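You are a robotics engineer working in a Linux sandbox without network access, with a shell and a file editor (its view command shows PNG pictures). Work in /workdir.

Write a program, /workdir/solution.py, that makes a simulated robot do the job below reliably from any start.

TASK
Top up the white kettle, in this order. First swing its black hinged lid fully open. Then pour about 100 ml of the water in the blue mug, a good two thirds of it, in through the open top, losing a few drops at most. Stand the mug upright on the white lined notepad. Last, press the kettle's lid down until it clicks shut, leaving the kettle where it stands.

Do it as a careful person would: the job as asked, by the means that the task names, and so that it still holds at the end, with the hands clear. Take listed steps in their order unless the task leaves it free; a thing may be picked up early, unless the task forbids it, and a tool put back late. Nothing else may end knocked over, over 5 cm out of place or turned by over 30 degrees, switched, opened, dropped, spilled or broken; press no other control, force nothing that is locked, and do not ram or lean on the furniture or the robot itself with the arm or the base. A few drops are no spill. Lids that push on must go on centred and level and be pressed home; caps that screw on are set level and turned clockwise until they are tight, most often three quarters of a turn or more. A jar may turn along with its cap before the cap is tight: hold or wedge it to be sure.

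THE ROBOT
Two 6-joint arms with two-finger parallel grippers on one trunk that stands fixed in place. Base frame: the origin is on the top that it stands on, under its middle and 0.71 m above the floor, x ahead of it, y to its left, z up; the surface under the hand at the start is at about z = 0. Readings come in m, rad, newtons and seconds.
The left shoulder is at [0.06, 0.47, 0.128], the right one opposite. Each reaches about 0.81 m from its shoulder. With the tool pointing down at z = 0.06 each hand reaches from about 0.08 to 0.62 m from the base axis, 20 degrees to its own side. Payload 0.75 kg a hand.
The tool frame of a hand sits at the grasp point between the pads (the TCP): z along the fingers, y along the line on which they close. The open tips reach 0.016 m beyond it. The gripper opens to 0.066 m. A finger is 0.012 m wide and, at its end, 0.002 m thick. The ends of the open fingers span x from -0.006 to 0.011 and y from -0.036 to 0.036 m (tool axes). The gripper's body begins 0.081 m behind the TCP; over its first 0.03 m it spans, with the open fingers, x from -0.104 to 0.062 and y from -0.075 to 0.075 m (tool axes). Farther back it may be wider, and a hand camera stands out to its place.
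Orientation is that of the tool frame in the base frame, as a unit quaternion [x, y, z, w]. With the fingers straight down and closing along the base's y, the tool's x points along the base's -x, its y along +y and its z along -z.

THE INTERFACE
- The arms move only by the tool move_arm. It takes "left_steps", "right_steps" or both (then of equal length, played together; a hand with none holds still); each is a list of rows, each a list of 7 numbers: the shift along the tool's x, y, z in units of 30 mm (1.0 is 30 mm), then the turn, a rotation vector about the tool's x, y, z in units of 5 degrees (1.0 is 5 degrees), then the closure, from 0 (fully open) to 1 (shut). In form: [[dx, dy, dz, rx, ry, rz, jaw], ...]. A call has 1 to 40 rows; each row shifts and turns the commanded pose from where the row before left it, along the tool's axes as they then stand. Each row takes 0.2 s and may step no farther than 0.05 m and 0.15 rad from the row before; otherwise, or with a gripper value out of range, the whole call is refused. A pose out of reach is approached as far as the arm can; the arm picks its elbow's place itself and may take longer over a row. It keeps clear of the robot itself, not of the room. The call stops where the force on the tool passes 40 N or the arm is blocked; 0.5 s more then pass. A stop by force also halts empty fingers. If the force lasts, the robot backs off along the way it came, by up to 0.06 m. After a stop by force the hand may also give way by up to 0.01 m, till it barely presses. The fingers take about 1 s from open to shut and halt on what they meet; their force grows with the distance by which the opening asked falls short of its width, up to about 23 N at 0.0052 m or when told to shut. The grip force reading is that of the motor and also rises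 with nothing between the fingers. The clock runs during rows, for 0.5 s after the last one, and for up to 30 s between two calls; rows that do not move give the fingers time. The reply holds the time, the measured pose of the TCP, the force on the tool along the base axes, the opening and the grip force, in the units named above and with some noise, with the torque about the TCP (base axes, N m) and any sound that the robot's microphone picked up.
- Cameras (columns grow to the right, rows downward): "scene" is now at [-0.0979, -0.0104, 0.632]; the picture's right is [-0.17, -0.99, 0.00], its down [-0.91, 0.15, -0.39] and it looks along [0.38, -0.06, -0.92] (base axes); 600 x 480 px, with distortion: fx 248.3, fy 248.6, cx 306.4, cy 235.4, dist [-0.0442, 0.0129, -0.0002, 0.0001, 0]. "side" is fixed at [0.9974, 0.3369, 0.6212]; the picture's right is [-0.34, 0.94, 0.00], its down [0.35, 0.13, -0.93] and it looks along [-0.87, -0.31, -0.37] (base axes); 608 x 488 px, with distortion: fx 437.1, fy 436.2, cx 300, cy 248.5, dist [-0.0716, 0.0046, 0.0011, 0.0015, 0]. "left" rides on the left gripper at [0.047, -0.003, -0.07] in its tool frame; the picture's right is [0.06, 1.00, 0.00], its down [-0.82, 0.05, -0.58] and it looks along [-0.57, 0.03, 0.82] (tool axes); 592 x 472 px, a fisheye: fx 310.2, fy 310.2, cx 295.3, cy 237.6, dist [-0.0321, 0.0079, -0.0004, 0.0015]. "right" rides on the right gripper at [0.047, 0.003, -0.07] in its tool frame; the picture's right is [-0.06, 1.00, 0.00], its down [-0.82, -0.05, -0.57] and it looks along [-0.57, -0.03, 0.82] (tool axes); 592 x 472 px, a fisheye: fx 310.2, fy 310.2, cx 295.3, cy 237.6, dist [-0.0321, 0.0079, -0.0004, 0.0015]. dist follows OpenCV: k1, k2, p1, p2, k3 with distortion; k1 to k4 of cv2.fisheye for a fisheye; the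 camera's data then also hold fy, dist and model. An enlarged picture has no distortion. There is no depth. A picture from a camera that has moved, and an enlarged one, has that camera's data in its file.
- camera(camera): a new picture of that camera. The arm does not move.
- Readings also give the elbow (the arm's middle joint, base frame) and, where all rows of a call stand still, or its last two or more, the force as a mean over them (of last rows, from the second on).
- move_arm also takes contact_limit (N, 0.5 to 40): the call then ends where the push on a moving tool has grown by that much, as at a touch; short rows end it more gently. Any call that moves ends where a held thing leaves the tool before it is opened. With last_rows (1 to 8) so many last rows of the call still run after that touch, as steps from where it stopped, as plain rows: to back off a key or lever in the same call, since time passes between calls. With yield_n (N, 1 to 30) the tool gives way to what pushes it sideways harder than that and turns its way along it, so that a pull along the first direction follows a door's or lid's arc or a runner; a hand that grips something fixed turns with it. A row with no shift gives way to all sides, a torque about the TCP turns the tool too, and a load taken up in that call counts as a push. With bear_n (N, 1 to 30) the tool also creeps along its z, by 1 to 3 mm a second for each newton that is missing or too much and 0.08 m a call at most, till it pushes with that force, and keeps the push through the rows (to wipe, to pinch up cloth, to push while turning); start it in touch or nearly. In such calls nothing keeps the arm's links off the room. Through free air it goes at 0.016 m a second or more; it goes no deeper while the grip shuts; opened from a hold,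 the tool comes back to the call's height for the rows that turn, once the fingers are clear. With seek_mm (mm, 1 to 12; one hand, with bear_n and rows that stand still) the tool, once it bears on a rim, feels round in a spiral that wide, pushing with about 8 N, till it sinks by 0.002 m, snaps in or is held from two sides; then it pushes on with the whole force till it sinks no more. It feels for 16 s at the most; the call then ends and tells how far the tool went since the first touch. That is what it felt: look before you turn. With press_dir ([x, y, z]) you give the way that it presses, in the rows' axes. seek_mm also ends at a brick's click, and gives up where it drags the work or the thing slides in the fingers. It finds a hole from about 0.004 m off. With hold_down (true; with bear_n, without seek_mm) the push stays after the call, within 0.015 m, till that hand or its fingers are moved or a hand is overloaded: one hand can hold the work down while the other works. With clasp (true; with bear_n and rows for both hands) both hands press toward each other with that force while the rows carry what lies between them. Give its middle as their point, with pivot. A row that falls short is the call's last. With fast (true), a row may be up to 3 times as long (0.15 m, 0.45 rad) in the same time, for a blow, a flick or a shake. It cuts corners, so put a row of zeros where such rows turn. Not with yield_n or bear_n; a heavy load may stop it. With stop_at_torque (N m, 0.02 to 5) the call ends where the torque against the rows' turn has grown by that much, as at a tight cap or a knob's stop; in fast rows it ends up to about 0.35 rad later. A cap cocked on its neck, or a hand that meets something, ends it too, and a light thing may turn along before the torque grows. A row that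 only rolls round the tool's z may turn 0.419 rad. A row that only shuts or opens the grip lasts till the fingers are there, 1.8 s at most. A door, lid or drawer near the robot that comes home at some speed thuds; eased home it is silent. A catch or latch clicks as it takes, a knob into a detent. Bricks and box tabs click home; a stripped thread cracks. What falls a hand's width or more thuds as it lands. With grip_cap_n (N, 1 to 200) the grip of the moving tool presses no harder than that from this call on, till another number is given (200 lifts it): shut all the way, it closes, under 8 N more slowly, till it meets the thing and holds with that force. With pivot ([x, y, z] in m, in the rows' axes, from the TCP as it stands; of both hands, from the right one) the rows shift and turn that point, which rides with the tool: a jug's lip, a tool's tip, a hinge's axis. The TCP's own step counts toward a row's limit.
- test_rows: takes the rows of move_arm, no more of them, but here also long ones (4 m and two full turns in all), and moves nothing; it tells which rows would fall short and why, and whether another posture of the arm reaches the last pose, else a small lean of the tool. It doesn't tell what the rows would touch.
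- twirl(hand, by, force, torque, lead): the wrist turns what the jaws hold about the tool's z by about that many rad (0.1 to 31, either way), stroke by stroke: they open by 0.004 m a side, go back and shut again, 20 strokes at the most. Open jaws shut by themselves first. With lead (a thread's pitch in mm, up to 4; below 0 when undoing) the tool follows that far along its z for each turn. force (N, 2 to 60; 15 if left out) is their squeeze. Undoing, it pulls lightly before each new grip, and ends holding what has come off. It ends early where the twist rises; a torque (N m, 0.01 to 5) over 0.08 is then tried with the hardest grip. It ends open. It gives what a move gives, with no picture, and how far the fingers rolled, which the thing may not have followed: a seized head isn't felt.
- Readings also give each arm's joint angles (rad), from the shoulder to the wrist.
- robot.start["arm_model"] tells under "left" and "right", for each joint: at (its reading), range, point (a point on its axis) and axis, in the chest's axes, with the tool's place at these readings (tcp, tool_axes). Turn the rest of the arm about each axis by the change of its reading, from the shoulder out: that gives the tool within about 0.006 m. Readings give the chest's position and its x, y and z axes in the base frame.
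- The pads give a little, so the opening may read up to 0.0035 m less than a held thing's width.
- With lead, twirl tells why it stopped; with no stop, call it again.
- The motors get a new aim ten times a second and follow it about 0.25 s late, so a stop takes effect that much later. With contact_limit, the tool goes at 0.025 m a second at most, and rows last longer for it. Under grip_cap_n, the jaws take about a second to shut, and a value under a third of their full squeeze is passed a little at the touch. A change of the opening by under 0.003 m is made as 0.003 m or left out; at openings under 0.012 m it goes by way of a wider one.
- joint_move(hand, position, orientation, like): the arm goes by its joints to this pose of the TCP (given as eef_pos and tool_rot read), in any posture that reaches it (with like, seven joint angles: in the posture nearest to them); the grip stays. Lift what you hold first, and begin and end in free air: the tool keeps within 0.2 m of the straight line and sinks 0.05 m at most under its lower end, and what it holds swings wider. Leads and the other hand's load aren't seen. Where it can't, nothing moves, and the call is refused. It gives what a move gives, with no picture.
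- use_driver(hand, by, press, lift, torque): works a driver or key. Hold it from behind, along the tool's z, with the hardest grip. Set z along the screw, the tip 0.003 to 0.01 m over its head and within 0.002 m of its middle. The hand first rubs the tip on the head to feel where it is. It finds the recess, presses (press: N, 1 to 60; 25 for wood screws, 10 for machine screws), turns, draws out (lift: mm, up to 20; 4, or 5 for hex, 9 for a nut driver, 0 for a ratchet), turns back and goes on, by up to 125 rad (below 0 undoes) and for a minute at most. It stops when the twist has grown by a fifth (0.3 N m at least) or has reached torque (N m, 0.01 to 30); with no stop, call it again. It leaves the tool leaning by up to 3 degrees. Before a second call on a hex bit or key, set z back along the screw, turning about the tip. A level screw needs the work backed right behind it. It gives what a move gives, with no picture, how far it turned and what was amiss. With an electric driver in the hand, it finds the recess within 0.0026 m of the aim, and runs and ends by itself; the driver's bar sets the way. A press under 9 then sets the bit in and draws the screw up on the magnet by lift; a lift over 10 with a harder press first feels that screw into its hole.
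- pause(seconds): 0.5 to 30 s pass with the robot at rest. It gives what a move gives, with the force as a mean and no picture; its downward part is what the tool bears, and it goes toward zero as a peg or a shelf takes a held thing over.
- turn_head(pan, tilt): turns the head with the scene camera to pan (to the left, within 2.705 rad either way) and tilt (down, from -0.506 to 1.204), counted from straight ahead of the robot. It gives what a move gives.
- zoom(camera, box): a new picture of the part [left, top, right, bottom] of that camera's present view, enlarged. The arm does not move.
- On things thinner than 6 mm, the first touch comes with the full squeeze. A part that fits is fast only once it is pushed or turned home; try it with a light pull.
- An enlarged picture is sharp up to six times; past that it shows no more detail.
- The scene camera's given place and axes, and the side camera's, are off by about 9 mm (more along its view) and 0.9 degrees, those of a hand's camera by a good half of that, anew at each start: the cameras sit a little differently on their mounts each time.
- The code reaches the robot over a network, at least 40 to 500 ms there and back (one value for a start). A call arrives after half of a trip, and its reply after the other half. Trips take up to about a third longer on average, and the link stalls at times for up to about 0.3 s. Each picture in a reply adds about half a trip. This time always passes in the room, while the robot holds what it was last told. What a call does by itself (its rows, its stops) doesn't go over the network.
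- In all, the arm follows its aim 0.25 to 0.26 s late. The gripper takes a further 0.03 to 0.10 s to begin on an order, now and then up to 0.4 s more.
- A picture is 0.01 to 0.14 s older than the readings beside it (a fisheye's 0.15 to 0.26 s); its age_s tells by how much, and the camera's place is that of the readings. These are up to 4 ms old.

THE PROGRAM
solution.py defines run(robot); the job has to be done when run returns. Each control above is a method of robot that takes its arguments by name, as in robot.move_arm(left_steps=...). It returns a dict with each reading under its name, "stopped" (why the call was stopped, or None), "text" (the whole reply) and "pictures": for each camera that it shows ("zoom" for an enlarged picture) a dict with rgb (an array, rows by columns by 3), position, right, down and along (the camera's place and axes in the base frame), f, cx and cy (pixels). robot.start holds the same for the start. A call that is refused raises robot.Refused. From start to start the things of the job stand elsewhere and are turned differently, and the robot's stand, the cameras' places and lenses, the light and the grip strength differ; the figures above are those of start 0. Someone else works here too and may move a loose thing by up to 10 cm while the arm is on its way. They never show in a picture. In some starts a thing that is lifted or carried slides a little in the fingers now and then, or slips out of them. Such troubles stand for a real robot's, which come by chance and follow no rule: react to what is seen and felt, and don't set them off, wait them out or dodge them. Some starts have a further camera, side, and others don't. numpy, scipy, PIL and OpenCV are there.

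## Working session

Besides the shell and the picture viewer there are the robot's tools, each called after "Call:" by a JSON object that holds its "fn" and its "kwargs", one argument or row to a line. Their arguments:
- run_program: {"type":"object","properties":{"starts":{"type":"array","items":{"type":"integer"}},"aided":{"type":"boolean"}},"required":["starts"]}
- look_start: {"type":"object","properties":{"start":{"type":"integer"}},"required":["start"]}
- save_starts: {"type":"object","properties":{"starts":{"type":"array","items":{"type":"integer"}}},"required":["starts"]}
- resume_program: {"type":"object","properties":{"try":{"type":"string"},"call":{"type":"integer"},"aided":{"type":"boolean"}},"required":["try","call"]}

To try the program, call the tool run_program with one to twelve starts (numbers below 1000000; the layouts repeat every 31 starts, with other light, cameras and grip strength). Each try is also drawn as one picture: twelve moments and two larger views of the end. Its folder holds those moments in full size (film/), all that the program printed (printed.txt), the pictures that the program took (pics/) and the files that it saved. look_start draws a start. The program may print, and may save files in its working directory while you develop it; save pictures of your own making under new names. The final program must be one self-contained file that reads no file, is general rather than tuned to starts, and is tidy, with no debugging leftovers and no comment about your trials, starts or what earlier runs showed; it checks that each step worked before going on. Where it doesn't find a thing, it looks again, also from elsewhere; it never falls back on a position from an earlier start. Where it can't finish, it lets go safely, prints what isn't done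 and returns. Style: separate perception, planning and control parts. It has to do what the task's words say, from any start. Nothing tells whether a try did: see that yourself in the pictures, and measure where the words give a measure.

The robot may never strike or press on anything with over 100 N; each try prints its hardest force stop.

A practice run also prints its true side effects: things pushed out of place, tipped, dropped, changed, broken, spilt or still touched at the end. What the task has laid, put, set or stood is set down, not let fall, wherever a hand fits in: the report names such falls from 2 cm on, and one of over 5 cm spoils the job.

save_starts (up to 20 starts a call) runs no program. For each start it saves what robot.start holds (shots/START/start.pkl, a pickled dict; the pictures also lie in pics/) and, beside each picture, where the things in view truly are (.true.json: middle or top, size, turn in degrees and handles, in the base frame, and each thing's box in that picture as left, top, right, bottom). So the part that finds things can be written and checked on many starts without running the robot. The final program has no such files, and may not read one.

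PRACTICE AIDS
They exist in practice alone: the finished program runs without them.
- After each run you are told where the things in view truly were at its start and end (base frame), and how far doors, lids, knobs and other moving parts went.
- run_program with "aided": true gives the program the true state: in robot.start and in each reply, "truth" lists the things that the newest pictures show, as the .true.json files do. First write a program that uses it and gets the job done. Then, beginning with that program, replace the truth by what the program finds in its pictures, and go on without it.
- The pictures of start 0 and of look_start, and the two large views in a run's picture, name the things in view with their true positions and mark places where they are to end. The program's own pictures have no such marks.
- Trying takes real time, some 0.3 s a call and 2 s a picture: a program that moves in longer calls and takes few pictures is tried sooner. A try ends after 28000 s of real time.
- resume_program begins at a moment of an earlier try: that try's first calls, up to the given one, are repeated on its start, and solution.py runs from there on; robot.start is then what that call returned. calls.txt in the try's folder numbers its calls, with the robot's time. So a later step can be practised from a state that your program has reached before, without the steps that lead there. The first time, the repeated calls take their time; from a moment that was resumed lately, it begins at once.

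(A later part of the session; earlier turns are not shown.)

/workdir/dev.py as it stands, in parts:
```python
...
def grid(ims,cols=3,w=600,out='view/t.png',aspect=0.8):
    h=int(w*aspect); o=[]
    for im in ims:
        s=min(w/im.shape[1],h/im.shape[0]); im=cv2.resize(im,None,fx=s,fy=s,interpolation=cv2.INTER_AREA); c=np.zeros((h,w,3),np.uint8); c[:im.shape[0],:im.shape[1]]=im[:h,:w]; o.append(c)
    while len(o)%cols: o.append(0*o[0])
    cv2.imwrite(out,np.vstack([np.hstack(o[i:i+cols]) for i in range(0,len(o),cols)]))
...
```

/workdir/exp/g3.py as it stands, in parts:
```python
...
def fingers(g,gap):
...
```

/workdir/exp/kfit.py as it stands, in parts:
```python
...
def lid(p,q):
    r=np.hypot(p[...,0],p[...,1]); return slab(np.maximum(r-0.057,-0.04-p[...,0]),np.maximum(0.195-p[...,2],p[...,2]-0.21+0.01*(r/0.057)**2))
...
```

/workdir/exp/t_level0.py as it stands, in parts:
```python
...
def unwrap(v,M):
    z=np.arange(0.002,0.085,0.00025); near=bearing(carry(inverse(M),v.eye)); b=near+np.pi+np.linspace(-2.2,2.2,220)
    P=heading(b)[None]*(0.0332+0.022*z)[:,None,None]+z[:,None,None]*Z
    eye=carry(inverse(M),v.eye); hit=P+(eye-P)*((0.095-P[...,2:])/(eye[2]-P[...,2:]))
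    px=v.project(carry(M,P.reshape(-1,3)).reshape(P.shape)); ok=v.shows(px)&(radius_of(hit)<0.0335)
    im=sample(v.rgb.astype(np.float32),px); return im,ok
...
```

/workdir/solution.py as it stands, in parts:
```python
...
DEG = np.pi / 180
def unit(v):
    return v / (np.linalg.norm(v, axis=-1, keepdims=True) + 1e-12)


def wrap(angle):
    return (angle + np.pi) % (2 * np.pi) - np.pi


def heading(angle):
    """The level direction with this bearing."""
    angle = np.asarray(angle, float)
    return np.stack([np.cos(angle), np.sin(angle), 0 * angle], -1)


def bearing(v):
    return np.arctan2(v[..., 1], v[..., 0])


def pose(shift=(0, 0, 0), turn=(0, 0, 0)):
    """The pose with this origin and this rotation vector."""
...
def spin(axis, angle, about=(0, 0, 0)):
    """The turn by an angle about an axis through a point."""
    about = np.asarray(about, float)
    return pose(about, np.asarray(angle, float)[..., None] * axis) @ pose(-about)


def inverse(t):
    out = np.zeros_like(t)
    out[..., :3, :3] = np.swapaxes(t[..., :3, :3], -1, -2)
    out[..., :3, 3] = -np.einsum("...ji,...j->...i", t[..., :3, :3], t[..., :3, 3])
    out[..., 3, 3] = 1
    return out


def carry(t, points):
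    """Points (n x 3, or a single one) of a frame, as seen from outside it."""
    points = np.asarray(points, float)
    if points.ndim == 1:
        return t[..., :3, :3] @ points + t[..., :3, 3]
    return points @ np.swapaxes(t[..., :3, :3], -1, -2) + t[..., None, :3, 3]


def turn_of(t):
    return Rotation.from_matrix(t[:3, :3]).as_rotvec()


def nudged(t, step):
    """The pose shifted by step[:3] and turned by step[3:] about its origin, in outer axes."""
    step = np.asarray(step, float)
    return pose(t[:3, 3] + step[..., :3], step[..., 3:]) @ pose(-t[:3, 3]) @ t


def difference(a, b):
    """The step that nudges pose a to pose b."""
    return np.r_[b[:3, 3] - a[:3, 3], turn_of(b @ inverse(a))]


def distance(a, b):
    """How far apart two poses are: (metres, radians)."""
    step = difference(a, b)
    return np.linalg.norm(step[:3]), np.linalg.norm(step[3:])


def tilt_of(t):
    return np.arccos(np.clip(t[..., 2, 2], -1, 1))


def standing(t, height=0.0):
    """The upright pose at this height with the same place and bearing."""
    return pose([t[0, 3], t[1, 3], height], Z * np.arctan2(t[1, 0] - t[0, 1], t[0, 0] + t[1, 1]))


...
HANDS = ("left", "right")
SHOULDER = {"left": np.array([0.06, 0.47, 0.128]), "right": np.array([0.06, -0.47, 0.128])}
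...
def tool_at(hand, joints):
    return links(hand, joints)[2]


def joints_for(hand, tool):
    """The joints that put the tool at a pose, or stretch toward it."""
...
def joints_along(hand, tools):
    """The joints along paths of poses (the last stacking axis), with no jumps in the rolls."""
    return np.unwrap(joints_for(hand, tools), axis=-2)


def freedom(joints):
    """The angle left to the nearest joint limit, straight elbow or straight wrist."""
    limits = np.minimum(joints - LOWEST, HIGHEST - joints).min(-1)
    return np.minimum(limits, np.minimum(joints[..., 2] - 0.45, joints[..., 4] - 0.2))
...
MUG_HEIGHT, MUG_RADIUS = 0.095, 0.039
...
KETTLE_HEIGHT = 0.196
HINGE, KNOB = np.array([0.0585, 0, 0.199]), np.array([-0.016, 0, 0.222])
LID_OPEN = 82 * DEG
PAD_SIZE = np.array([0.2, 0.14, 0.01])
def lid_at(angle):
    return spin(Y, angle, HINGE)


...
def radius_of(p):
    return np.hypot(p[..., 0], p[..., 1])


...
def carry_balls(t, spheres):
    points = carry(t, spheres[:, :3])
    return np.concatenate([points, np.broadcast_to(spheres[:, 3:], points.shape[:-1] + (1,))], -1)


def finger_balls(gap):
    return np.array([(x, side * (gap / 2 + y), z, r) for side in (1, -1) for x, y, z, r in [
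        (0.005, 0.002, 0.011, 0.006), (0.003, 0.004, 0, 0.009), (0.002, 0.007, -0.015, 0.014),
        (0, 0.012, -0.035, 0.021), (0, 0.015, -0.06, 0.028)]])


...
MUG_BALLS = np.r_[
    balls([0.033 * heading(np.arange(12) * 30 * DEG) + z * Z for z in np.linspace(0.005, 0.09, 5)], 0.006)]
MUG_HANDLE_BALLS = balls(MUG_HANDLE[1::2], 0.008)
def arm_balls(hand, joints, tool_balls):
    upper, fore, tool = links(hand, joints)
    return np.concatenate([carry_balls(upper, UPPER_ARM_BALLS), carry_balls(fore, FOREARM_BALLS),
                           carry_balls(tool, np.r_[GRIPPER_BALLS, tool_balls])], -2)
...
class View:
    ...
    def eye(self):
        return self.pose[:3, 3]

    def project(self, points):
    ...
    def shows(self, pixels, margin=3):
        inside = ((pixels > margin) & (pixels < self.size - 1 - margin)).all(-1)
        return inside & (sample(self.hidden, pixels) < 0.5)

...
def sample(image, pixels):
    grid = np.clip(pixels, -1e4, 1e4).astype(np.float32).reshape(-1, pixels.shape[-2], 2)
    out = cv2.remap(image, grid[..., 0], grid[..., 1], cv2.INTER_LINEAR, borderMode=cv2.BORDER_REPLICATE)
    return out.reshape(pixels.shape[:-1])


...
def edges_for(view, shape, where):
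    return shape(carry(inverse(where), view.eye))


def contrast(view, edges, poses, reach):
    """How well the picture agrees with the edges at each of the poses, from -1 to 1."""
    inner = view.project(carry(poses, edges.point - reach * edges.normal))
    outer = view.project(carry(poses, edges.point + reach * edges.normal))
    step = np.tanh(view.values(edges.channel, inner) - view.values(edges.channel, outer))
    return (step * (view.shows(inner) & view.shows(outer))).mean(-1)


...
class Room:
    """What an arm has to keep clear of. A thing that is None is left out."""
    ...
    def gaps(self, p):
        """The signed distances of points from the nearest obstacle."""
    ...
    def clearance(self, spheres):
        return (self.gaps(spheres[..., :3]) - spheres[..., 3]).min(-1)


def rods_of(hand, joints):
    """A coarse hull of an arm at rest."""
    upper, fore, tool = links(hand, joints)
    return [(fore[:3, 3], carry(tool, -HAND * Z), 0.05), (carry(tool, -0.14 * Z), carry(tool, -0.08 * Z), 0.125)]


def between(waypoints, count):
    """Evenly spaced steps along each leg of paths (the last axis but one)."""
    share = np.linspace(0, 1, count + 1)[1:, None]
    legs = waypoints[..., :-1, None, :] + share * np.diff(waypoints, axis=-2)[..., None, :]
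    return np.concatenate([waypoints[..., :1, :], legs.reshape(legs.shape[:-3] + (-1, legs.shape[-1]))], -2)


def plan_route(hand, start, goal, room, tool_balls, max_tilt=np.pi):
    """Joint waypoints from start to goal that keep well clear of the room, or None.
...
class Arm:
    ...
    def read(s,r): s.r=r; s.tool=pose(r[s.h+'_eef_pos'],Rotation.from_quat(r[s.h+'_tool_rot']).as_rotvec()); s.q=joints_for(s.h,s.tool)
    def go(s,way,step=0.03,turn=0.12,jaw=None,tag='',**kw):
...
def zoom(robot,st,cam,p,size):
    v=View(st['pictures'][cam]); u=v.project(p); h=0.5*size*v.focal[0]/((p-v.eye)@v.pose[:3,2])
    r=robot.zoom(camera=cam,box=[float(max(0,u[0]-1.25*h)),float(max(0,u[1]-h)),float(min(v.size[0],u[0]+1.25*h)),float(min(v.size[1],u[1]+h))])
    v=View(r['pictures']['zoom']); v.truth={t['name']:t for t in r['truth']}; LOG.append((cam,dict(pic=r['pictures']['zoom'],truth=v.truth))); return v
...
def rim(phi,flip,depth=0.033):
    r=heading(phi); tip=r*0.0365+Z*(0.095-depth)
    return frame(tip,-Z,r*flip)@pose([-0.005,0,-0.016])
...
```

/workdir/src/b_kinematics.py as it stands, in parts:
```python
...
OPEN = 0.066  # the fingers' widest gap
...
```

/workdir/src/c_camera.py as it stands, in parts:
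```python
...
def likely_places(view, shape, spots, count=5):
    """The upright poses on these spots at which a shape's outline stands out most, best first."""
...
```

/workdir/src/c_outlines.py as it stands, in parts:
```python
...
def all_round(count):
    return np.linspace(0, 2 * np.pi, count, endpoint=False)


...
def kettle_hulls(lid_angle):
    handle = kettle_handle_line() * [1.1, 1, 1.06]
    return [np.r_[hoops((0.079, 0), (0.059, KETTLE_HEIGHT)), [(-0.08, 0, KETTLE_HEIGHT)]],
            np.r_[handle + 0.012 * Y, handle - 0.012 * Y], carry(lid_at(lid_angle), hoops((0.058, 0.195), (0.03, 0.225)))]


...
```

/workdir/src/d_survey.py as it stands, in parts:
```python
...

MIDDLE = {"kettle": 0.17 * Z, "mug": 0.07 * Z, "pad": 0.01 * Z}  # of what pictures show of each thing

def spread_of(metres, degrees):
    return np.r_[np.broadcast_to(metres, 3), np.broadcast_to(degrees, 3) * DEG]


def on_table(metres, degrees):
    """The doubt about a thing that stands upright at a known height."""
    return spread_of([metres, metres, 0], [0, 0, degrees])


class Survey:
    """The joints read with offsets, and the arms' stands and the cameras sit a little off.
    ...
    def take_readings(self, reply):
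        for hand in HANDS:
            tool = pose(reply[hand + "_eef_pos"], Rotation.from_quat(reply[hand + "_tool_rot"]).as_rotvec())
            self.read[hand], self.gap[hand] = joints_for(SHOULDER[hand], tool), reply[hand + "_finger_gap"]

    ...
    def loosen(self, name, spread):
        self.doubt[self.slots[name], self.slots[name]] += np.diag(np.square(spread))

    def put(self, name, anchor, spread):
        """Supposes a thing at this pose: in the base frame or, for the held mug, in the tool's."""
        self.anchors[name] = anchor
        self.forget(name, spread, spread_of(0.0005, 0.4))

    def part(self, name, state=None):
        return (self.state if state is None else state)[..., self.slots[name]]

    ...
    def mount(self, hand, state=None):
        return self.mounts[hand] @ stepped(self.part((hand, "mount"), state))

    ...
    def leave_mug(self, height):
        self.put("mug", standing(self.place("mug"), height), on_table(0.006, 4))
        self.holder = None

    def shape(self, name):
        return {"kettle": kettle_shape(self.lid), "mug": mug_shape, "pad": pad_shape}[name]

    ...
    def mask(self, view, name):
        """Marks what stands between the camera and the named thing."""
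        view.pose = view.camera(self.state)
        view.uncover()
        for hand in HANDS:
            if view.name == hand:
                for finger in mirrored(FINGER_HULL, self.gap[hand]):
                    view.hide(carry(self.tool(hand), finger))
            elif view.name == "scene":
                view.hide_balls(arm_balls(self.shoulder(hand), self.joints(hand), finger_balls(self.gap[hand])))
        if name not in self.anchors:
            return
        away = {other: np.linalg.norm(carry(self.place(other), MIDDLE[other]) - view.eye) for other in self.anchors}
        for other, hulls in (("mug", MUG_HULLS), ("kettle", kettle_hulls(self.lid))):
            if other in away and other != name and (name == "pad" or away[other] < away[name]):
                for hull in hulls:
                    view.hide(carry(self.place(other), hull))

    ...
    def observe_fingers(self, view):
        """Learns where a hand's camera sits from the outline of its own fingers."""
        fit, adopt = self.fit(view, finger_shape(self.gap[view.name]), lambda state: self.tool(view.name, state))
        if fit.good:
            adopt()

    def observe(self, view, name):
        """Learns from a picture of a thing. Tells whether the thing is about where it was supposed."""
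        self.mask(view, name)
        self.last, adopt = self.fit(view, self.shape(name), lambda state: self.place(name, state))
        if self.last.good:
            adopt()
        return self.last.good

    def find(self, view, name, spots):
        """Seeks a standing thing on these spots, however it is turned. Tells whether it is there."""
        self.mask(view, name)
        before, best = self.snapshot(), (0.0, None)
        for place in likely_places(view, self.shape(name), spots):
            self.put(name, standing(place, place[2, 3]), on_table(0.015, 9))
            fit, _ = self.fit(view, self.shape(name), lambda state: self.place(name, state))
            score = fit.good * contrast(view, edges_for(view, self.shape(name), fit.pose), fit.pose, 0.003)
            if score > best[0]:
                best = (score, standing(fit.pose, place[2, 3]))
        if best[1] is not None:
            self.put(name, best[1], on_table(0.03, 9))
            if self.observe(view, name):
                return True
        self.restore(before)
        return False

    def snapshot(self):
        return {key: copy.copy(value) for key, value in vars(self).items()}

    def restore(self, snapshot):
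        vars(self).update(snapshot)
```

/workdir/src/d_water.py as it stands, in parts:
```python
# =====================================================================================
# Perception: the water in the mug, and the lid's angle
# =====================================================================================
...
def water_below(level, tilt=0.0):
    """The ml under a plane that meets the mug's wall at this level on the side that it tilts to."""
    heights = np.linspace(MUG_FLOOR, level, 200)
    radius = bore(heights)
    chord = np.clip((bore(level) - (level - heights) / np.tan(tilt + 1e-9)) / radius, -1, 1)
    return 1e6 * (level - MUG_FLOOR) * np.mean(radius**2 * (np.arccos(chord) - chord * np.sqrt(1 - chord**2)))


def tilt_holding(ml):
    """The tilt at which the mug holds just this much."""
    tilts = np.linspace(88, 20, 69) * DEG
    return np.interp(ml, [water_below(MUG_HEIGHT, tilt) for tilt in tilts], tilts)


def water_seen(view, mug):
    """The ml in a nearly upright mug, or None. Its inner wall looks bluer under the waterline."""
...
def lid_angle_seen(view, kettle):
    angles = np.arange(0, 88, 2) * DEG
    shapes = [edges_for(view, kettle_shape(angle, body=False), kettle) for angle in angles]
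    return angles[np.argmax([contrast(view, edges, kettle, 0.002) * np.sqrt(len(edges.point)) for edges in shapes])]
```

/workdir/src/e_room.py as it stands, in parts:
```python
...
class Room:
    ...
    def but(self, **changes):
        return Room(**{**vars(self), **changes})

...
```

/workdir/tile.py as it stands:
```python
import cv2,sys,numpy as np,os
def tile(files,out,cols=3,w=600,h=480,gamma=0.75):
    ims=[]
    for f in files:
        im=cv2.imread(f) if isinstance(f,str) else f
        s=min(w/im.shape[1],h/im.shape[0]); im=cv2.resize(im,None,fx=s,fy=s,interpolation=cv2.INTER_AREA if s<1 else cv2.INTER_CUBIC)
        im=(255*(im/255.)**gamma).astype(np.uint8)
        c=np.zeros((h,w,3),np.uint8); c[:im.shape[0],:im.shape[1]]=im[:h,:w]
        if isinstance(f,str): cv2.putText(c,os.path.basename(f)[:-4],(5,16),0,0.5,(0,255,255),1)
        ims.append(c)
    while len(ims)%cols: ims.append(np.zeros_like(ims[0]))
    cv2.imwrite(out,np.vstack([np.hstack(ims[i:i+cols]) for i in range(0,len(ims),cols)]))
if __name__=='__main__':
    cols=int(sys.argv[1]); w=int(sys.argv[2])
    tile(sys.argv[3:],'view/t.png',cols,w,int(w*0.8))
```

```bash
cd /workdir; cat > src/f_plans.py <<'E'
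# =====================================================================================
# Planning: where to look from, how to swing the lid, and how to hold, tip and stand the mug
# =====================================================================================

PLUMB = spin(Y, np.pi)  # turns a frame's z downward
AJAR = 0.04  # the fingers' gap on the way to a grip
KNOB_CONTACT = np.array([0.0045, 0, 0.009])  # where the pads meet the knob, in the tool's frame
STAND_OFF = 0.07
LIFT = 0.11
LOOK_AXIS = unit(np.array([0, -0.3, 1]))  # a hand camera's line of sight that passes over its fingers


def backed_off(tool, way=STAND_OFF):
    return tool @ pose(-np.asarray(way)[..., None] * Z)


def merit(value, least, ample):
    """1 for an ample margin, falling to 0 at the least one; under that, minus infinity."""
    return np.where(value >= least, np.sqrt(np.clip((value - least) / (ample - least), 0, 1)), -np.inf)


def combinations(*choices):
    return np.array([grid.ravel() for grid in np.meshgrid(*choices, indexing="ij")])


def spots_round(centre, radius, step=0.015):
    line = np.arange(-(radius // step), radius // step + 1) * step
    offsets = combinations(line, line, [0]).T
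    return centre + offsets[radius_of(offsets) <= radius]


def path_merit(shoulder, tools, room, fingers, finger_room=None):
    """Rates paths of tool poses (the last stacking axis) for the joints' freedom and the arm's clearance."""
    joints = joints_along(shoulder, tools)
    score = merit(freedom(joints).min(-1), 0.02, 0.3)
    able = np.isfinite(score)
    score[able] += merit(room.clearance(arm_balls(shoulder, joints[able], fingers[:0])).min(-1), 0.012, 0.03)
    score[able] += 0.3 * merit((finger_room or room).clearance(carry_balls(tools[able], fingers)).min(-1), 0.002, 0.012)
    return score


def vantage(shoulder, mount, target, posture, room, shun=()):
    """Joints near a posture from which the hand's camera has a good view of a point, or None.

    shun lists earlier vantages: a wrist bent otherwise tells more about the joints' offsets."""
    rng = np.random.default_rng(len(shun))
    joints = posture + rng.normal(size=(60000, 6)) * [0.25, 0.35, 0.45, 0.6, 0.6, 1.3]
    joints = joints[freedom(joints) > 0.1]
    cameras = tool_at(shoulder, joints) @ mount
    local = carry(inverse(cameras), target)
    away = np.linalg.norm(local, axis=1)
    good = (away > 0.19) & (away < 0.3) & (unit(local) @ LOOK_AXIS > 0.96) & (cameras[:, 2, 3] - target[2] > 0.6 * away)
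    joints = joints[good][room.clearance(arm_balls(shoulder, joints[good], finger_balls(OPEN))) > 0.05]
    if not len(joints):
        return None
    cost = np.linalg.norm((joints - posture) * [1, 1, 1, 0.7, 0.7, 0.3], axis=1)
    for other in shun:
        cost -= 1.5 * np.minimum(np.linalg.norm((joints - other)[:, 3:] * [1, 1, 0.5], axis=1), 1.0)
    return joints[np.argmin(cost)]


class Swing:
    """A way to hold the lid's knob: a bearing round it, and the tool's lean with the lid shut and open."""

    def __init__(self, turn, shut_lean, open_lean):
        self.turn, self.shut_lean, self.open_lean = turn, shut_lean, open_lean

    def tool(self, kettle, angle):
        lean = self.shut_lean + (self.open_lean - self.shut_lean) * angle / LID_OPEN
        return kettle @ lid_at(angle) @ pose(KNOB) @ spin(Z, self.turn) @ spin(Y, lean) @ PLUMB @ pose(-KNOB_CONTACT)


def plan_swing(shoulder, room):
    """The score of one arm's best swing of the lid, and that swing."""
    leans = np.arange(-90, 91, 10) * DEG
    choices = combinations(all_round(24), leans, leans)
    turn, shut, opened = choices = choices[:, np.abs(choices[1] - choices[2]) < 51 * DEG]
    angles = np.array([0, 0, 0.25, 0.5, 0.75, 1, 1]) * LID_OPEN
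    tools = backed_off(Swing(*choices[..., None]).tool(room.kettle, angles), np.array([1, 0, 0, 0, 0, 0, 1]) * STAND_OFF)
    score = path_merit(shoulder, tools, room.but(lid=angles), finger_balls(AJAR))
    score -= 0.3 * np.abs(opened - shut) + 0.4 * np.maximum(np.abs(opened), np.abs(shut)) ** 2 + 0.2 * np.abs(np.sin(turn))
    best = np.argmax(score)
    return score[best], Swing(*choices[:, best])


def rim_grip(side, flip):
    """The tool's pose, in the mug's frame, that pinches its wall from above at this bearing."""
    return spin(Z, side) @ pose([0.0365, 0, MUG_HEIGHT - 0.033]) @ spin(Z, flip * np.pi / 2) @ PLUMB @ pose([-0.005, 0, -0.016])


GRIPS = rim_grip(*combinations(np.arange(50, 311, 20) * DEG, [1, -1]))  # all clear of the handle


def held_balls(grip):
    return np.r_[finger_balls(0.004), carry_balls(inverse(grip), np.r_[MUG_BALLS, MUG_HANDLE_BALLS])]


def standing_merit(shoulder, mugs, grips, room):
    """Rates grips for taking or leaving a mug that stands at a pose; both may be stacks."""
    tools = pose(np.array([0, 0.05, LIFT])[:, None] * Z) @ (mugs @ grips)[..., None, :, :]
    room = room.but(mug=None)
    score = path_merit(shoulder, tools, room, finger_balls(AJAR), room.but(floor=None))
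    return score + merit(room.but(floor=None).clearance(carry_balls(mugs, np.r_[MUG_BALLS, MUG_HANDLE_BALLS])), -1, 0.03)


def free_stands(spots, room, margin):
    """The mug's poses on these spots, turned every way, that leave a margin round it."""
    mugs = pose(spots[:, None], all_round(18)[:, None] * Z).reshape(-1, 4, 4)
    return mugs[room.but(mug=None, floor=None).clearance(carry_balls(mugs, np.r_[MUG_BALLS, MUG_HANDLE_BALLS])) > margin]


class Pour:
    """A way to tip the mug: over which bearing of its rim, and toward which bearing of the kettle.

    The lip stays short of the mouth's middle, and aside from the standing lid."""

    def __init__(self, lip, way, short, aside):
        self.lip, self.way, self.short, self.aside = lip, way, np.asarray(short), np.asarray(aside)

    def mug(self, kettle, tilt):
        """The mug's pose at a tilt, with its wall just clear of the kettle's rim."""
        height = np.minimum(0.018 / np.sin(tilt) + (0.058 - self.short) / np.tan(tilt), MUG_HEIGHT * np.cos(tilt) + 0.018)
        lip = (KETTLE_HEIGHT + height)[..., None] * Z - self.short[..., None] * heading(self.way) - self.aside[..., None] * X
        upright = pose([-MUG_RADIUS, 0, -MUG_HEIGHT]) @ spin(Z, -self.lip)
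        return kettle @ pose(lip) @ spin(Z, self.way) @ spin(Y, tilt) @ upright


def plan_pour(shoulder, grip, room, first_tilt):
    """The score of the best pour with this grip, and that pour. The lip lies well away from the fingers."""
    ways = np.r_[np.arange(70, 111, 10), np.arange(250, 291, 10)] * DEG
    askew, way, short, aside = combinations(np.arange(-90, 91, 15) * DEG, ways, [0.012, 0, -0.01], [0.012, 0.02])
    choices = np.array([bearing(grip[:3, 3]) + np.pi + askew, way, short, aside])
    mugs = Pour(*choices[..., None]).mug(room.kettle, np.linspace(first_tilt, 78 * DEG, 4))
    room = room.but(mug=None)
    score = path_merit(shoulder, mugs @ grip, room, finger_balls(0.004))
    able = np.isfinite(score)
    score[able] += merit(room.clearance(carry_balls(mugs[able], MUG_BALLS)).min(-1), 0.008, 0.018)
    score[able] += 0.5 * merit(room.clearance(carry_balls(mugs[able], MUG_HANDLE_BALLS)).min(-1), 0.012, 0.03)
    landing = (0.008 - short[:, None]) * heading(way) - aside[:, None] * X
    score += 0.5 * np.cos(askew) - 30 * radius_of(landing)
    best = np.argmax(score)
    return score[best], Pour(*choices[:, best])


def plan_entry(shoulder, tool, room, tool_balls):
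    """Joints a little off a tight pose, with more room round them, from which it is reached in a line."""
    shifts = combinations(*[np.linspace(-0.045, 0.045, 7)] * 2, [0, 0.015, 0.03]).T
    joints = joints_along(shoulder, pose(np.linspace(0, 1, 5)[:, None] * shifts[:, None]) @ tool)
    clear = room.clearance(arm_balls(shoulder, joints, tool_balls))
    sound = (clear.min(1) > clear[:, 0] - 0.002) & (freedom(joints).min(1) >= np.minimum(freedom(joints[:, 0]), 0.08))
    return joints[np.argmax(np.where(sound, np.minimum(clear[:, -1], 0.04) - 0.15 * np.linalg.norm(shifts, axis=1), -1)), -1]


E
cat > src/g_control.py <<'E'
# =====================================================================================
# Control: the arms and the cameras
# =====================================================================================

REST = np.array([0, -0.335, 1.587, 0, 1.9, 0])
FRICTION = np.array([0.2, 0.55, 0.3, 0.2, 0.2, 0.2]) * DEG  # by which each joint trails its aim
SAG = np.array([0, 2.5, 1.0, 3.0, 3.5, 0]) * DEG  # for each metre of the load's lever
BRISK, CARRYING, SLOW, CREEPING = (0.03, 0.12), (0.016, 0.07), (0.01, 0.05), (0.004, 0.025)  # m and rad a row


class Hitch(Exception):
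    """A step has gone otherwise than planned."""


class Arm:
    """Moves one arm along paths of its true joint angles, making up for friction and sag."""

    def __init__(self, robot, survey, hand):
        self.robot, self.survey, self.hand = robot, survey, hand
        self.gap, self.clicks = OPEN, 0
        self.take_over()

    shoulder = property(lambda self: self.survey.shoulder(self.hand))
    joints = property(lambda self: self.survey.joints(self.hand))
    tool = property(lambda self: self.survey.tool(self.hand))
    holds_mug = property(lambda self: self.survey.holder == self.hand)

    def take_over(self):
        """Starts afresh from where the arm is; so does the robot after a stop."""
        self.aim = tool_at(SHOULDER[self.hand], self.survey.read[self.hand])
        self.push, self.trim = np.zeros(6), np.zeros(6)

    def tool_balls(self):
        return held_balls(self.survey.grip()) if self.holds_mug else finger_balls(self.gap)

    def send(self, rows, **options):
        rows = np.c_[rows, np.full(len(rows), 1 - self.gap / OPEN)]
        for first in range(0, len(rows), 40):
            reply = self.robot.move_arm(**{self.hand + "_steps": rows[first:first + 40].tolist()}, **options)
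            self.survey.take_readings(reply)
            self.clicks += any(line.startswith("heard") and "click" in line for line in reply["text"].splitlines())
            if reply["stopped"]:
                self.take_over()
                raise Hitch(f"the {self.hand} arm was stopped: {reply['stopped']}")

    def aims_for(self, joints):
        pushes = []
        for change in np.diff(joints, axis=0, prepend=joints[:1]):
            self.push = np.clip(self.push + change / (0.1 * DEG), -1, 1)
            pushes.append(self.push)
        load = Z * (0.03 if self.holds_mug else -0.1)
        heights = carry(tool_at(self.shoulder, joints[:, None] + 1e-4 * np.eye(7, 6)), load)[..., 2]
        lever = (heights[:, :6] - heights[:, 6:]) / 1e-4
        return joints - self.survey.part((self.hand, "joints")) + FRICTION * pushes + SAG * lever

    def move(self, waypoints, pace, touching=False):
        """Goes through joint waypoints. In free air, what it misses by is made up for in the next move."""
        joints = between(np.r_[[self.joints], np.reshape(waypoints, (-1, 6))], 20)
        goal = tool_at(SHOULDER[self.hand], joints[-1] - self.survey.part((self.hand, "joints")))
        aims = tool_at(SHOULDER[self.hand], self.aims_for(joints))
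        if distance(aims[0], aims[-1])[0] > 0.15 and not touching:
            self.trim *= 0.5
        aims = np.r_[[self.aim], pose(aims[:, :3, 3] + self.trim[:3], self.trim[3:]) @ pose(-aims[:, :3, 3]) @ aims]
        aims = paced(aims, pace)
        steps = inverse(aims[:-1]) @ aims[1:]
        self.aim = aims[-1]
        self.send(np.r_[np.c_[steps[:, :3, 3] / 0.03, turn_of(steps) / (5 * DEG)], np.zeros((1, 6))])
        miss = difference(tool_at(SHOULDER[self.hand], self.survey.read[self.hand]), goal)
        if np.linalg.norm(miss[:3]) > 0.04 or np.linalg.norm(miss[3:]) > 0.2:
            self.take_over()
            raise Hitch(f"the {self.hand} arm did not get where it was sent")
        if not touching:
            self.trim = np.clip(self.trim + miss, -spread_of(0.015, 3), spread_of(0.015, 3))

    def follow(self, tools, pace, touching=False):
        """Goes through tool poses that lie close together."""
        joints = np.unwrap(np.r_[[self.joints], joints_for(self.shoulder, np.reshape(tools, (-1, 4, 4)))], axis=0)[1:]
        if freedom(joints).min() < min(-0.15, freedom(self.joints)):
            raise Hitch(f"the way is out of the {self.hand} arm's reach")
        self.move(joints, pace, touching)

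    def slide(self, tool, pace, touching=False):
        """Goes to a tool pose in a straight line."""
        self.follow(nudged(self.tool, np.linspace(0, 1, 7)[1:, None] * difference(self.tool, tool)), pace, touching)

    def settle(self, tool, within=0.0015):
        for _ in range(4):
            apart, turned = distance(self.tool, tool)
            if apart < within and turned < 0.5 * DEG:
                return
            self.follow(tool, SLOW)

    def travel(self, joints, room):
        """Goes to a posture by a route round the obstacles, keeping a held mug nearly upright."""
        pace, tilt = (CARRYING, 30 * DEG) if self.holds_mug else (BRISK, np.pi)
        route = plan_route(self.shoulder, self.joints, joints, room, self.tool_balls(), tilt)
        if route is None:
            raise Hitch(f"the {self.hand} arm has no free route")
        self.move(route[1:], pace)

    def set_fingers(self, gap, force=200):
        """Opens or shuts the fingers, and returns the gap at which they stop."""
        self.gap = gap
        self.send(np.zeros((3, 6)), grip_cap_n=force)
        return self.survey.gap[self.hand]


def paced(poses, pace):
    """Evenly spaced poses along a dense path, none farther from the last than a row of this pace."""
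    steps = difference(poses[:-1], poses[1:])
    lengths = np.maximum(np.linalg.norm(steps[:, :3], axis=1) / pace[0], np.linalg.norm(steps[:, 3:], axis=1) / pace[1])
    marks = np.r_[0, np.cumsum(lengths + 1e-9)]
    places = np.interp(np.linspace(0, marks[-1], int(marks[-1]) + 2), marks, np.arange(len(poses)))
    legs = np.minimum(places.astype(int), len(steps) - 1)
    return np.array([nudged(poses[leg], (place - leg) * steps[leg]) for leg, place in zip(legs, places)])


class Eyes:
    """Takes pictures and wraps them for the survey."""

    def __init__(self, robot, survey):
        self.robot, self.survey = robot, survey
        self.lens = survey.view("scene", robot.start["pictures"]["scene"])

    def look(self, camera):
        view = self.survey.view(camera, self.robot.camera(camera=camera)["pictures"][camera])
        if camera == "scene":
            self.lens = view
        return view

    def turn_head(self, pan, tilt):
        self.robot.turn_head(pan=pan, tilt=tilt)
        return self.look("scene")

    def close_up(self, name):
        """An enlarged picture of a thing from the scene camera."""
        self.lens.pose = self.lens.camera(self.survey.state)
        middle = carry(self.survey.place(name), MIDDLE[name] * 0.8)
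        half = self.lens.focal[0] * (0.1 if name == "mug" else 0.19) / np.linalg.norm(middle - self.lens.eye) + 15
        centre = np.clip(self.lens.project(middle), half, self.lens.size - 1 - half)
        reply = self.robot.zoom(camera="scene", box=np.r_[centre - half, centre + half].round(1).tolist())
        return self.survey.view("scene", reply["pictures"]["zoom"])


E
cat > src/h_job.py <<'E'
# =====================================================================================
# The job
# =====================================================================================

WANTED = 100.0  # ml
LAGGING_TILT = 1.5 * DEG  # the flow dies down a little before the water is level with the lip
WORK_AREA = spots_round(np.array([0.25, -0.08, 0]), 0.52)
HEAD_AIMS = [(-0.3, 1.12), (-0.8, 1.2), (0.3, 1.0)]


class Job:
    def __init__(self, robot):
        self.survey = Survey(robot.start)
        self.eyes = Eyes(robot, self.survey)
        self.arms = {hand: Arm(robot, self.survey, hand) for hand in HANDS}
        self.vantages = {hand: [] for hand in HANDS}
        self.ways_out = {}  # for each hand that is close to something, the pose to back out to
        self.water_at_first = self.water = None
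        self.lagging_tilt = LAGGING_TILT
        for hand in HANDS:
            self.survey.observe_fingers(self.survey.view(hand, robot.start["pictures"][hand]))

    # ----- keeping track of things -----

    def room(self, hand, other_at_rest=False):
        survey, other = self.survey, self.arms[HANDS[hand == "left"]]
        known = {name: survey.place(name) for name in survey.anchors}
        return Room(known.get("kettle"), survey.lid, None if survey.holder == hand else known.get("mug"),
                    rods_of(other.shoulder, REST if other_at_rest else other.joints))

    def seek(self, view, name):
        """Seeks a thing in a picture: near where it was, and then anywhere."""
        survey, areas = self.survey, [WORK_AREA]
        if name in survey.anchors:
            areas.insert(0, spots_round(survey.place(name)[:3, 3], 0.14))
        lids = [survey.lid, LID_OPEN * (survey.lid < 0.5)] if name == "kettle" else [survey.lid]
        return any(survey.find(view, name, spots, lids) for spots in areas)

    def locate(self, name, view):
        """Finds a thing anew with the scene camera, or else from other head poses and with the hands."""
        if self.seek(view, name):
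            self.survey.observe(self.eyes.close_up(name), name)
            return
        if any(self.seek(self.eyes.turn_head(*aim), name) for aim in HEAD_AIMS):
            return
        for arm in self.arms.values():
            overlook = vantage(arm.shoulder, self.survey.mount(arm.hand), np.array([0.25, 0, 0.2]) + 0.3 * arm.shoulder * Y,
                               REST, self.room(arm.hand).but(floor=0.31))
            if overlook is not None and not arm.holds_mug:
                self.use(arm).travel(overlook, self.room(arm.hand))
                if self.seek(self.eyes.look(arm.hand), name):
                    return
        raise Hitch(f"the {name} is not to be seen")

    def take_stock(self):
        """Gets the hands out of the way and makes sure of where everything is."""
        for arm in self.arms.values():
            self.back_out(arm)
        if self.survey.holder:
            self.check_grip(self.arms[self.survey.holder], must_hold=False)
        view = self.eyes.look("scene") if self.survey.anchors else self.eyes.turn_head(*HEAD_AIMS[0])
        for name in ("kettle", "mug", "pad"):
            if name == "mug" and self.survey.holder:
                continue
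            if name not in self.survey.anchors or not self.survey.observe(self.eyes.close_up(name), name):
                if name in self.survey.anchors and not self.seek(view, name):
                    for arm in self.arms.values():
                        self.park(arm)
                    view = self.eyes.look("scene")
                self.locate(name, view)

    def confirm(self, name, *cameras):
        """Makes sure that a thing is where it is supposed to be, and returns the picture that shows it."""
        for camera in cameras:
            view = self.eyes.close_up(name) if camera == "scene" else self.eyes.look(camera)
            if self.survey.observe(view, name) or self.survey.observe_loosely(view, name):
                return view
        raise Hitch(f"the {name} is not where it was")

    def view_from(self, arm, name, posture):
        """Takes a hand's camera to a new vantage of a thing. Tells whether there was one."""
        room, target = self.room(arm.hand), carry(self.survey.place(name), MIDDLE[name])
        joints = vantage(arm.shoulder, self.survey.mount(arm.hand), target, posture, room, self.vantages[arm.hand][-3:])
        if joints is not None:
            arm.gap = OPEN
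            arm.travel(joints, room)
            self.vantages[arm.hand].append(joints)
        return joints is not None

    def study_kettle(self, arm, tools):
        """Looks at the kettle from near these poses of the tool, which also shows up the arm's errors there."""
        for tool in tools:
            if self.view_from(arm, "kettle", joints_for(arm.shoulder, tool)):
                self.confirm("kettle", arm.hand, "scene")

    # ----- coming and going -----

    def back_out(self, arm):
        if arm.hand in self.ways_out:
            if not arm.holds_mug and arm.gap < AJAR:
                arm.set_fingers(AJAR)
            for tool in self.ways_out.pop(arm.hand):
                arm.slide(tool, SLOW)

    def park(self, arm):
        self.back_out(arm)
        if not arm.holds_mug and np.abs(arm.joints - REST).max() > 0.15:
            arm.travel(REST, self.room(arm.hand))

    def use(self, arm):
        for other in self.arms.values():
            if other is not arm:
                self.park(other)
        return arm

    def close_in(self, arm, name, grasp):
        """Brings the open fingers to grasp(the thing's pose), looking at it again on the way."""
        survey = self.survey
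        arm.gap = AJAR
        arm.travel(joints_for(arm.shoulder, backed_off(grasp(survey.place(name)))), self.room(arm.hand))
        for way in (0.045, 0.0):
            self.confirm(name, arm.hand, "scene")
            goal = grasp(survey.place(name))
            self.ways_out[arm.hand] = [backed_off(goal)]
            arm.slide(backed_off(goal, way + 0.004), SLOW)
        arm.settle(goal)

    # ----- the lid -----

    def take_knob(self):
        """Picks an arm and a swing, and pinches the lid's knob."""
        def plan(hand):
            return plan_swing(self.arms[hand].shoulder, self.room(hand, other_at_rest=True))

        scores = {hand: plan(hand)[0] + 0.2 * bool(self.vantages[hand]) for hand in HANDS}
        arm = self.use(self.arms[max(scores, key=scores.get)])
        survey, swing = self.survey, plan(arm.hand)[1]
        if np.isfinite(scores[arm.hand]):
            ends = [LID_OPEN - survey.lid, survey.lid][len(self.vantages[arm.hand]) >= 2:]
            self.study_kettle(arm, [backed_off(swing.tool(survey.place("kettle"), angle)) for angle in ends])
        score, swing = plan(arm.hand)
        if not np.isfinite(score):
            raise Hitch("no hand reaches the lid's knob")
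        self.close_in(arm, "kettle", lambda kettle: swing.tool(kettle, survey.lid))
        if not 0.015 < arm.set_fingers(0, force=12) < 0.03:
            raise Hitch("the fingers missed the lid's knob")
        return arm, swing

    def swing_lid(self, arm, swing, angle):
        survey = self.survey
        kettle, first = survey.place("kettle"), survey.lid
        try:
            arm.follow(swing.tool(kettle, np.linspace(first, angle, 15)[1:]), (0.006, 0.05), touching=True)
        finally:
            survey.lid = np.clip(angle, 0, LID_OPEN)
            self.ways_out[arm.hand] = [backed_off(arm.tool)]

    def leave_knob(self, arm):
        """Lets go of the knob, and returns the angle at which the lid then stands."""
        self.survey.loosen("kettle", on_table(0.005, 3))
        self.back_out(arm)
        self.confirm("kettle", arm.hand, "scene")
        if self.view_from(arm, "kettle", arm.joints):
            return lid_angle_seen(self.confirm("kettle", arm.hand, "scene"), self.survey.place("kettle"))
        self.park(arm)
        return lid_angle_seen(self.confirm("kettle", "scene"), self.survey.place("kettle"))

    def open_lid(self):
        arm, swing = self.take_knob()
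        self.swing_lid(arm, swing, LID_OPEN + 1.5 * DEG)
        angle = self.leave_knob(arm)
        if angle < LID_OPEN - 4.5 * DEG:
            self.survey.lid = angle
            raise Hitch("the lid is not fully open")

    def shut_lid(self):
        arm, swing = self.take_knob()
        kettle, clicks = self.survey.place("kettle"), arm.clicks
        self.swing_lid(arm, swing, 2 * DEG)
        for angle in np.arange(-1, -14, -2) * DEG:
            if arm.clicks == clicks:
                arm.follow(pose(0.075 * angle * Z) @ swing.tool(kettle, 0.0), CREEPING, touching=True)
        self.survey.lid = 0.0
        angle = self.leave_knob(arm)
        if angle > 3 * DEG or arm.clicks == clicks:
            raise Hitch("the lid has not clicked shut")

    # ----- the mug -----

    def check_grip(self, arm, must_hold=True):
        """Sees how the mug sits in the fingers now, and returns the picture."""
        survey = self.survey
        survey.loosen("mug", spread_of(0.001, 1))
        view = self.eyes.look(arm.hand)
        if survey.gap[arm.hand] > 0.0015:
            for spread in (spread_of(0, 0), spread_of(0.008, 8)):
                survey.loosen("mug", spread)
                if survey.observe(view, "mug"):
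                    return view
        survey.leave_mug(0.0)
        arm.set_fingers(AJAR)
        if must_hold:
            raise Hitch("the mug is not in the fingers")
        return view

    def take_mug(self, arm, rate):
        """Lifts the mug by the grip that is best to take and that rate() likes best for what follows."""
        survey = self.survey

        def best_grip():
            score = standing_merit(arm.shoulder, survey.place("mug"), GRIPS, self.room(arm.hand)) + rate()
            score -= 0.03 * np.abs(joints_for(arm.shoulder, survey.place("mug") @ GRIPS)[:, 5])
            if not np.isfinite(score.max()):
                raise Hitch(f"the {arm.hand} hand has no good grip on the mug")
            return GRIPS[np.argmax(score)]

        if self.view_from(arm, "mug", joints_for(arm.shoulder, survey.place("mug") @ backed_off(best_grip(), 0.15))):
            if not survey.find(self.eyes.look(arm.hand), "mug", spots_round(survey.place("mug")[:3, 3], 0.035)):
                self.confirm("mug", "scene")
        grip = best_grip()
        self.close_in(arm, "mug", lambda mug: mug @ grip)
        if not 0.0015 < arm.set_fingers(0) < 0.012:
            raise Hitch("the fingers missed the mug's wall")
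        stand = survey.place("mug")
        survey.take_mug(arm.hand)
        self.check_grip(arm)
        self.ways_out[arm.hand] = [pose(LIFT * Z) @ stand @ survey.grip()]
        self.back_out(arm)
        self.check_grip(arm)

    def stand_merit(self, arm, mugs):
        """Rates poses for setting down the held mug."""
        grip = self.survey.grip()
        turn = np.abs(joints_for(arm.shoulder, mugs @ grip)[:, 5] - arm.joints[5])
        return standing_merit(arm.shoulder, mugs, grip, self.room(arm.hand)) - 0.05 * turn

    def set_down(self, arm, stand, check=None):
        """Stands the held mug at stand(), which check() may correct on the way, and lets go."""
        survey = self.survey
        arm.travel(joints_for(arm.shoulder, pose(LIFT * Z) @ stand() @ survey.grip()), self.room(arm.hand))
        self.check_grip(arm)
        if check:
            check()
        goal = stand() @ survey.grip()
        self.ways_out[arm.hand] = [pose(LIFT * Z) @ goal]
        arm.slide(pose(0.02 * Z) @ goal, SLOW)
        arm.slide(pose(0.008 * Z) @ goal, CREEPING)
        for height in np.arange(0.003, -0.02, -0.003):
            arm.follow(pose(height * Z) @ goal, CREEPING, touching=True)
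            if arm.tool[2, 3] - goal[2, 3] - height > 0.0035:
                break
        else:
            raise Hitch("the mug has found nothing to stand on")
        survey.leave_mug(stand()[2, 3])
        self.ways_out[arm.hand] = [backed_off(arm.tool)]
        self.back_out(arm)
        self.confirm("mug", arm.hand, "scene")

    def bare_stands(self):
        """Poses for the mug on bare table that both arms reach, the roomiest first."""
        view, survey = self.eyes.look("scene"), self.survey
        room = self.room("left", other_at_rest=True).but(mug=None, floor=None)
        spots = spots_round(np.array([0.2, 0, 0]), 0.25, 0.02)
        spots = spots[np.max([radius_of(spots - arm.shoulder) for arm in self.arms.values()], 0) < 0.57]
        survey.mask(view, "table")
        score = np.minimum(room.gaps(spots + 0.06 * Z), 0.11) - 0.03 * clutter_on(view, spots)
        return free_stands(spots[np.argsort(-score)[:10]], room, 0.02)

    def pass_mug(self, giver, taker, rate):
        """One arm stands the mug where the other has a grip on it that rate() likes."""
        if not giver.holds_mug:
            self.park(taker)
            self.take_mug(giver, lambda: 0.0)
        stands = self.bare_stands()
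        score = (standing_merit(taker.shoulder, stands[:, None], GRIPS, self.room(taker.hand, other_at_rest=True)) + rate()).max(1, initial=-np.inf)
        score += self.stand_merit(giver, stands)
        if not np.isfinite(score.max(initial=-np.inf)):
            raise Hitch("there is no spot for the mug that both hands reach")
        self.set_down(giver, lambda: stands[np.argmax(score)])

    def fetch_mug(self, rate_for, prepare):
        """Gets the mug into the hand that can best use it, by rate_for(arm), and returns that arm."""
        survey = self.survey
        rates = {hand: rate_for(arm) for hand, arm in self.arms.items()}
        direct = {hand: (standing_merit(arm.shoulder, survey.place("mug"), GRIPS, self.room(hand, other_at_rest=True)) + rates[hand]).max()
                  if not survey.holder else -np.inf for hand, arm in self.arms.items()}
        hand = max(HANDS, key=lambda hand: max(direct[hand], rates[hand].max() + 1.5))
        if not np.isfinite(rates[hand].max()):
            raise Hitch("neither arm reaches there with the mug")
        arm = self.arms[hand]
        if not np.isfinite(direct[hand]):
            self.pass_mug(self.arms[survey.holder or HANDS[hand == "left"]], arm, lambda: rates[hand])
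        prepare(self.use(arm))
        self.take_mug(arm, lambda: rate_for(arm))
        return arm

    # ----- the pour -----

    def ready_tilt(self):
        """A tilt at which nothing flows yet."""
        return min(tilt_holding(self.water or 150) - 7 * DEG, 50 * DEG)

    def pour_plan(self, arm, grip):
        return plan_pour(arm.shoulder, grip, self.room(arm.hand, other_at_rest=True), self.ready_tilt())

    def gauge(self, arm):
        """Measures the water in the held mug, which is first set upright."""
        survey = self.survey
        for turn in (0, 25, -50):
            mug = survey.place("mug")
            arm.settle(standing(mug, mug[2, 3]) @ spin(Z, turn * DEG) @ survey.grip(), within=0.01)
            water = water_seen(self.check_grip(arm), survey.place("mug"))
            if water is not None:
                return water
        raise Hitch("the water in the mug is not to be seen")

    def tip(self, arm, pour, last_tilt):
        """Tips the mug over the kettle's mouth as far as last_tilt, and back."""
        survey, ready = self.survey, self.ready_tilt()

        def tool(tilt):
            return pour.mug(survey.place("kettle"), tilt) @ survey.grip()

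        entry = plan_entry(arm.shoulder, tool(ready), self.room(arm.hand), arm.tool_balls())
        arm.travel(entry, self.room(arm.hand))
        self.confirm("kettle", "scene", arm.hand)
        self.check_grip(arm)
        self.ways_out[arm.hand] = [arm.tool]
        arm.slide(tool(ready), CREEPING)
        arm.settle(tool(ready), within=0.003)
        self.ways_out[arm.hand].insert(0, arm.tool)
        first = tilt_holding(self.water) - 2 * DEG
        for stage, tilt in enumerate(np.linspace(first, last_tilt, max(int((last_tilt - first) / (2.5 * DEG)), 1) + 1)):
            arm.follow(tool(np.linspace(tilt_of(survey.place("mug")), tilt, 4)[1:]), (0.004, 0.012))
            if stage % 3 == 0:
                self.check_grip(arm)
        self.check_grip(arm)
        arm.settle(tool(last_tilt), within=0.004)
        arm.send(np.zeros((12, 6)))
        reached = tilt_of(survey.place("mug"))
        arm.follow(tool(np.linspace(reached, ready, 8)[1:]), SLOW)
        arm.send(np.zeros((4, 6)))
        self.back_out(arm)
        return reached

    def pour_water(self):
        survey = self.survey

        def study(arm):
            scores, pours = zip(*[self.pour_plan(arm, grip) for grip in GRIPS])
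            best = np.argmax(scores)
            tilts = np.array([self.ready_tilt(), 70 * DEG])[len(self.vantages[arm.hand]) >= 2:]
            self.study_kettle(arm, pours[best].mug(survey.place("kettle"), tilts) @ GRIPS[best])

        arm = self.arms.get(survey.holder)
        if arm is None or not np.isfinite(self.pour_plan(arm, survey.grip())[0]):
            arm = self.fetch_mug(lambda arm: np.array([self.pour_plan(arm, grip)[0] for grip in GRIPS]), study)
            self.upright = arm.joints
        for _ in range(4):
            arm.travel(self.upright, self.room(arm.hand))
            self.water = self.gauge(arm)
            if self.water_at_first is None:
                self.water_at_first, reached = self.water, None
            rest = max(self.water_at_first - WANTED, 15.0)
            if self.water < rest + 8:
                print(f"poured about {self.water_at_first - self.water:.0f} of {self.water_at_first:.0f} ml")
                return
            if reached is not None:
                self.lagging_tilt = np.clip(reached - tilt_holding(self.water), 0, 8 * DEG)
            score, pour = self.pour_plan(arm, survey.grip())
            if not np.isfinite(score):
                raise Hitch("the kettle's mouth is out of reach with this grip")
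            reached = self.tip(arm, pour, tilt_holding(rest) + self.lagging_tilt)
        raise Hitch("too little water has left the mug")

    # ----- the pad -----

    def pad_stands(self):
        spots = carry(self.survey.place("pad"), combinations([-0.03, 0, 0.03], [-0.012, 0, 0.012], [PAD_SIZE[2]]).T)
        stands = free_stands(spots, self.room("right", other_at_rest=True).but(other=None), 0.015)
        return stands, -20 * radius_of(stands[:, :3, 3] - self.survey.place("pad")[:3, 3])

    def mug_on_pad(self):
        foot = carry(inverse(self.survey.place("pad")), self.survey.place("mug")[:3, 3])
        return not self.survey.holder and (np.abs(foot[:2]) < PAD_SIZE[:2] / 2 - 0.036).all()

    def stand_mug(self):
        survey = self.survey
        self.confirm("pad", "scene")
        if self.mug_on_pad():
            return

        def rate(arm):
            stands, central = self.pad_stands()
            room = self.room(arm.hand, other_at_rest=True)
            return (standing_merit(arm.shoulder, stands, GRIPS[:, None], room) + central).max(1, initial=-np.inf)

        arm = self.arms.get(survey.holder)
        if arm is None or not np.isfinite(self.stand_merit(arm, self.pad_stands()[0])).any():
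            arm = self.fetch_mug(rate, lambda arm: None)
        stands, central = self.pad_stands()
        on_pad = inverse(survey.place("pad")) @ stands[np.argmax(self.stand_merit(arm, stands) + central)]
        self.set_down(arm, lambda: survey.place("pad") @ on_pad, lambda: self.confirm("pad", "scene", arm.hand))
        self.confirm("pad", arm.hand, "scene")
        if not self.mug_on_pad():
            raise Hitch("the mug does not stand on the pad")

    # ----- the whole -----

    def clear_away(self):
        for arm in self.arms.values():
            self.park(arm)

    def let_go(self):
        """Stands a mug that is still held on the table, and takes the hands away."""
        for arm in self.arms.values():
            self.back_out(arm)
            if arm.holds_mug:
                stands = np.r_[self.pad_stands()[0], self.bare_stands()]
                self.set_down(arm, lambda: stands[np.argmax(self.stand_merit(arm, stands))])
        self.clear_away()


def attempt(job, step, tries=5):
    """Runs a step, taking stock anew after each hitch. Tells whether it got done."""
    for number in range(tries):
        try:
            if number:
                job.take_stock()
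            step()
            return True
        except Hitch as hitch:
            print(f"{step.__name__}: {hitch}")
    return False


def run(robot):
    job = Job(robot)
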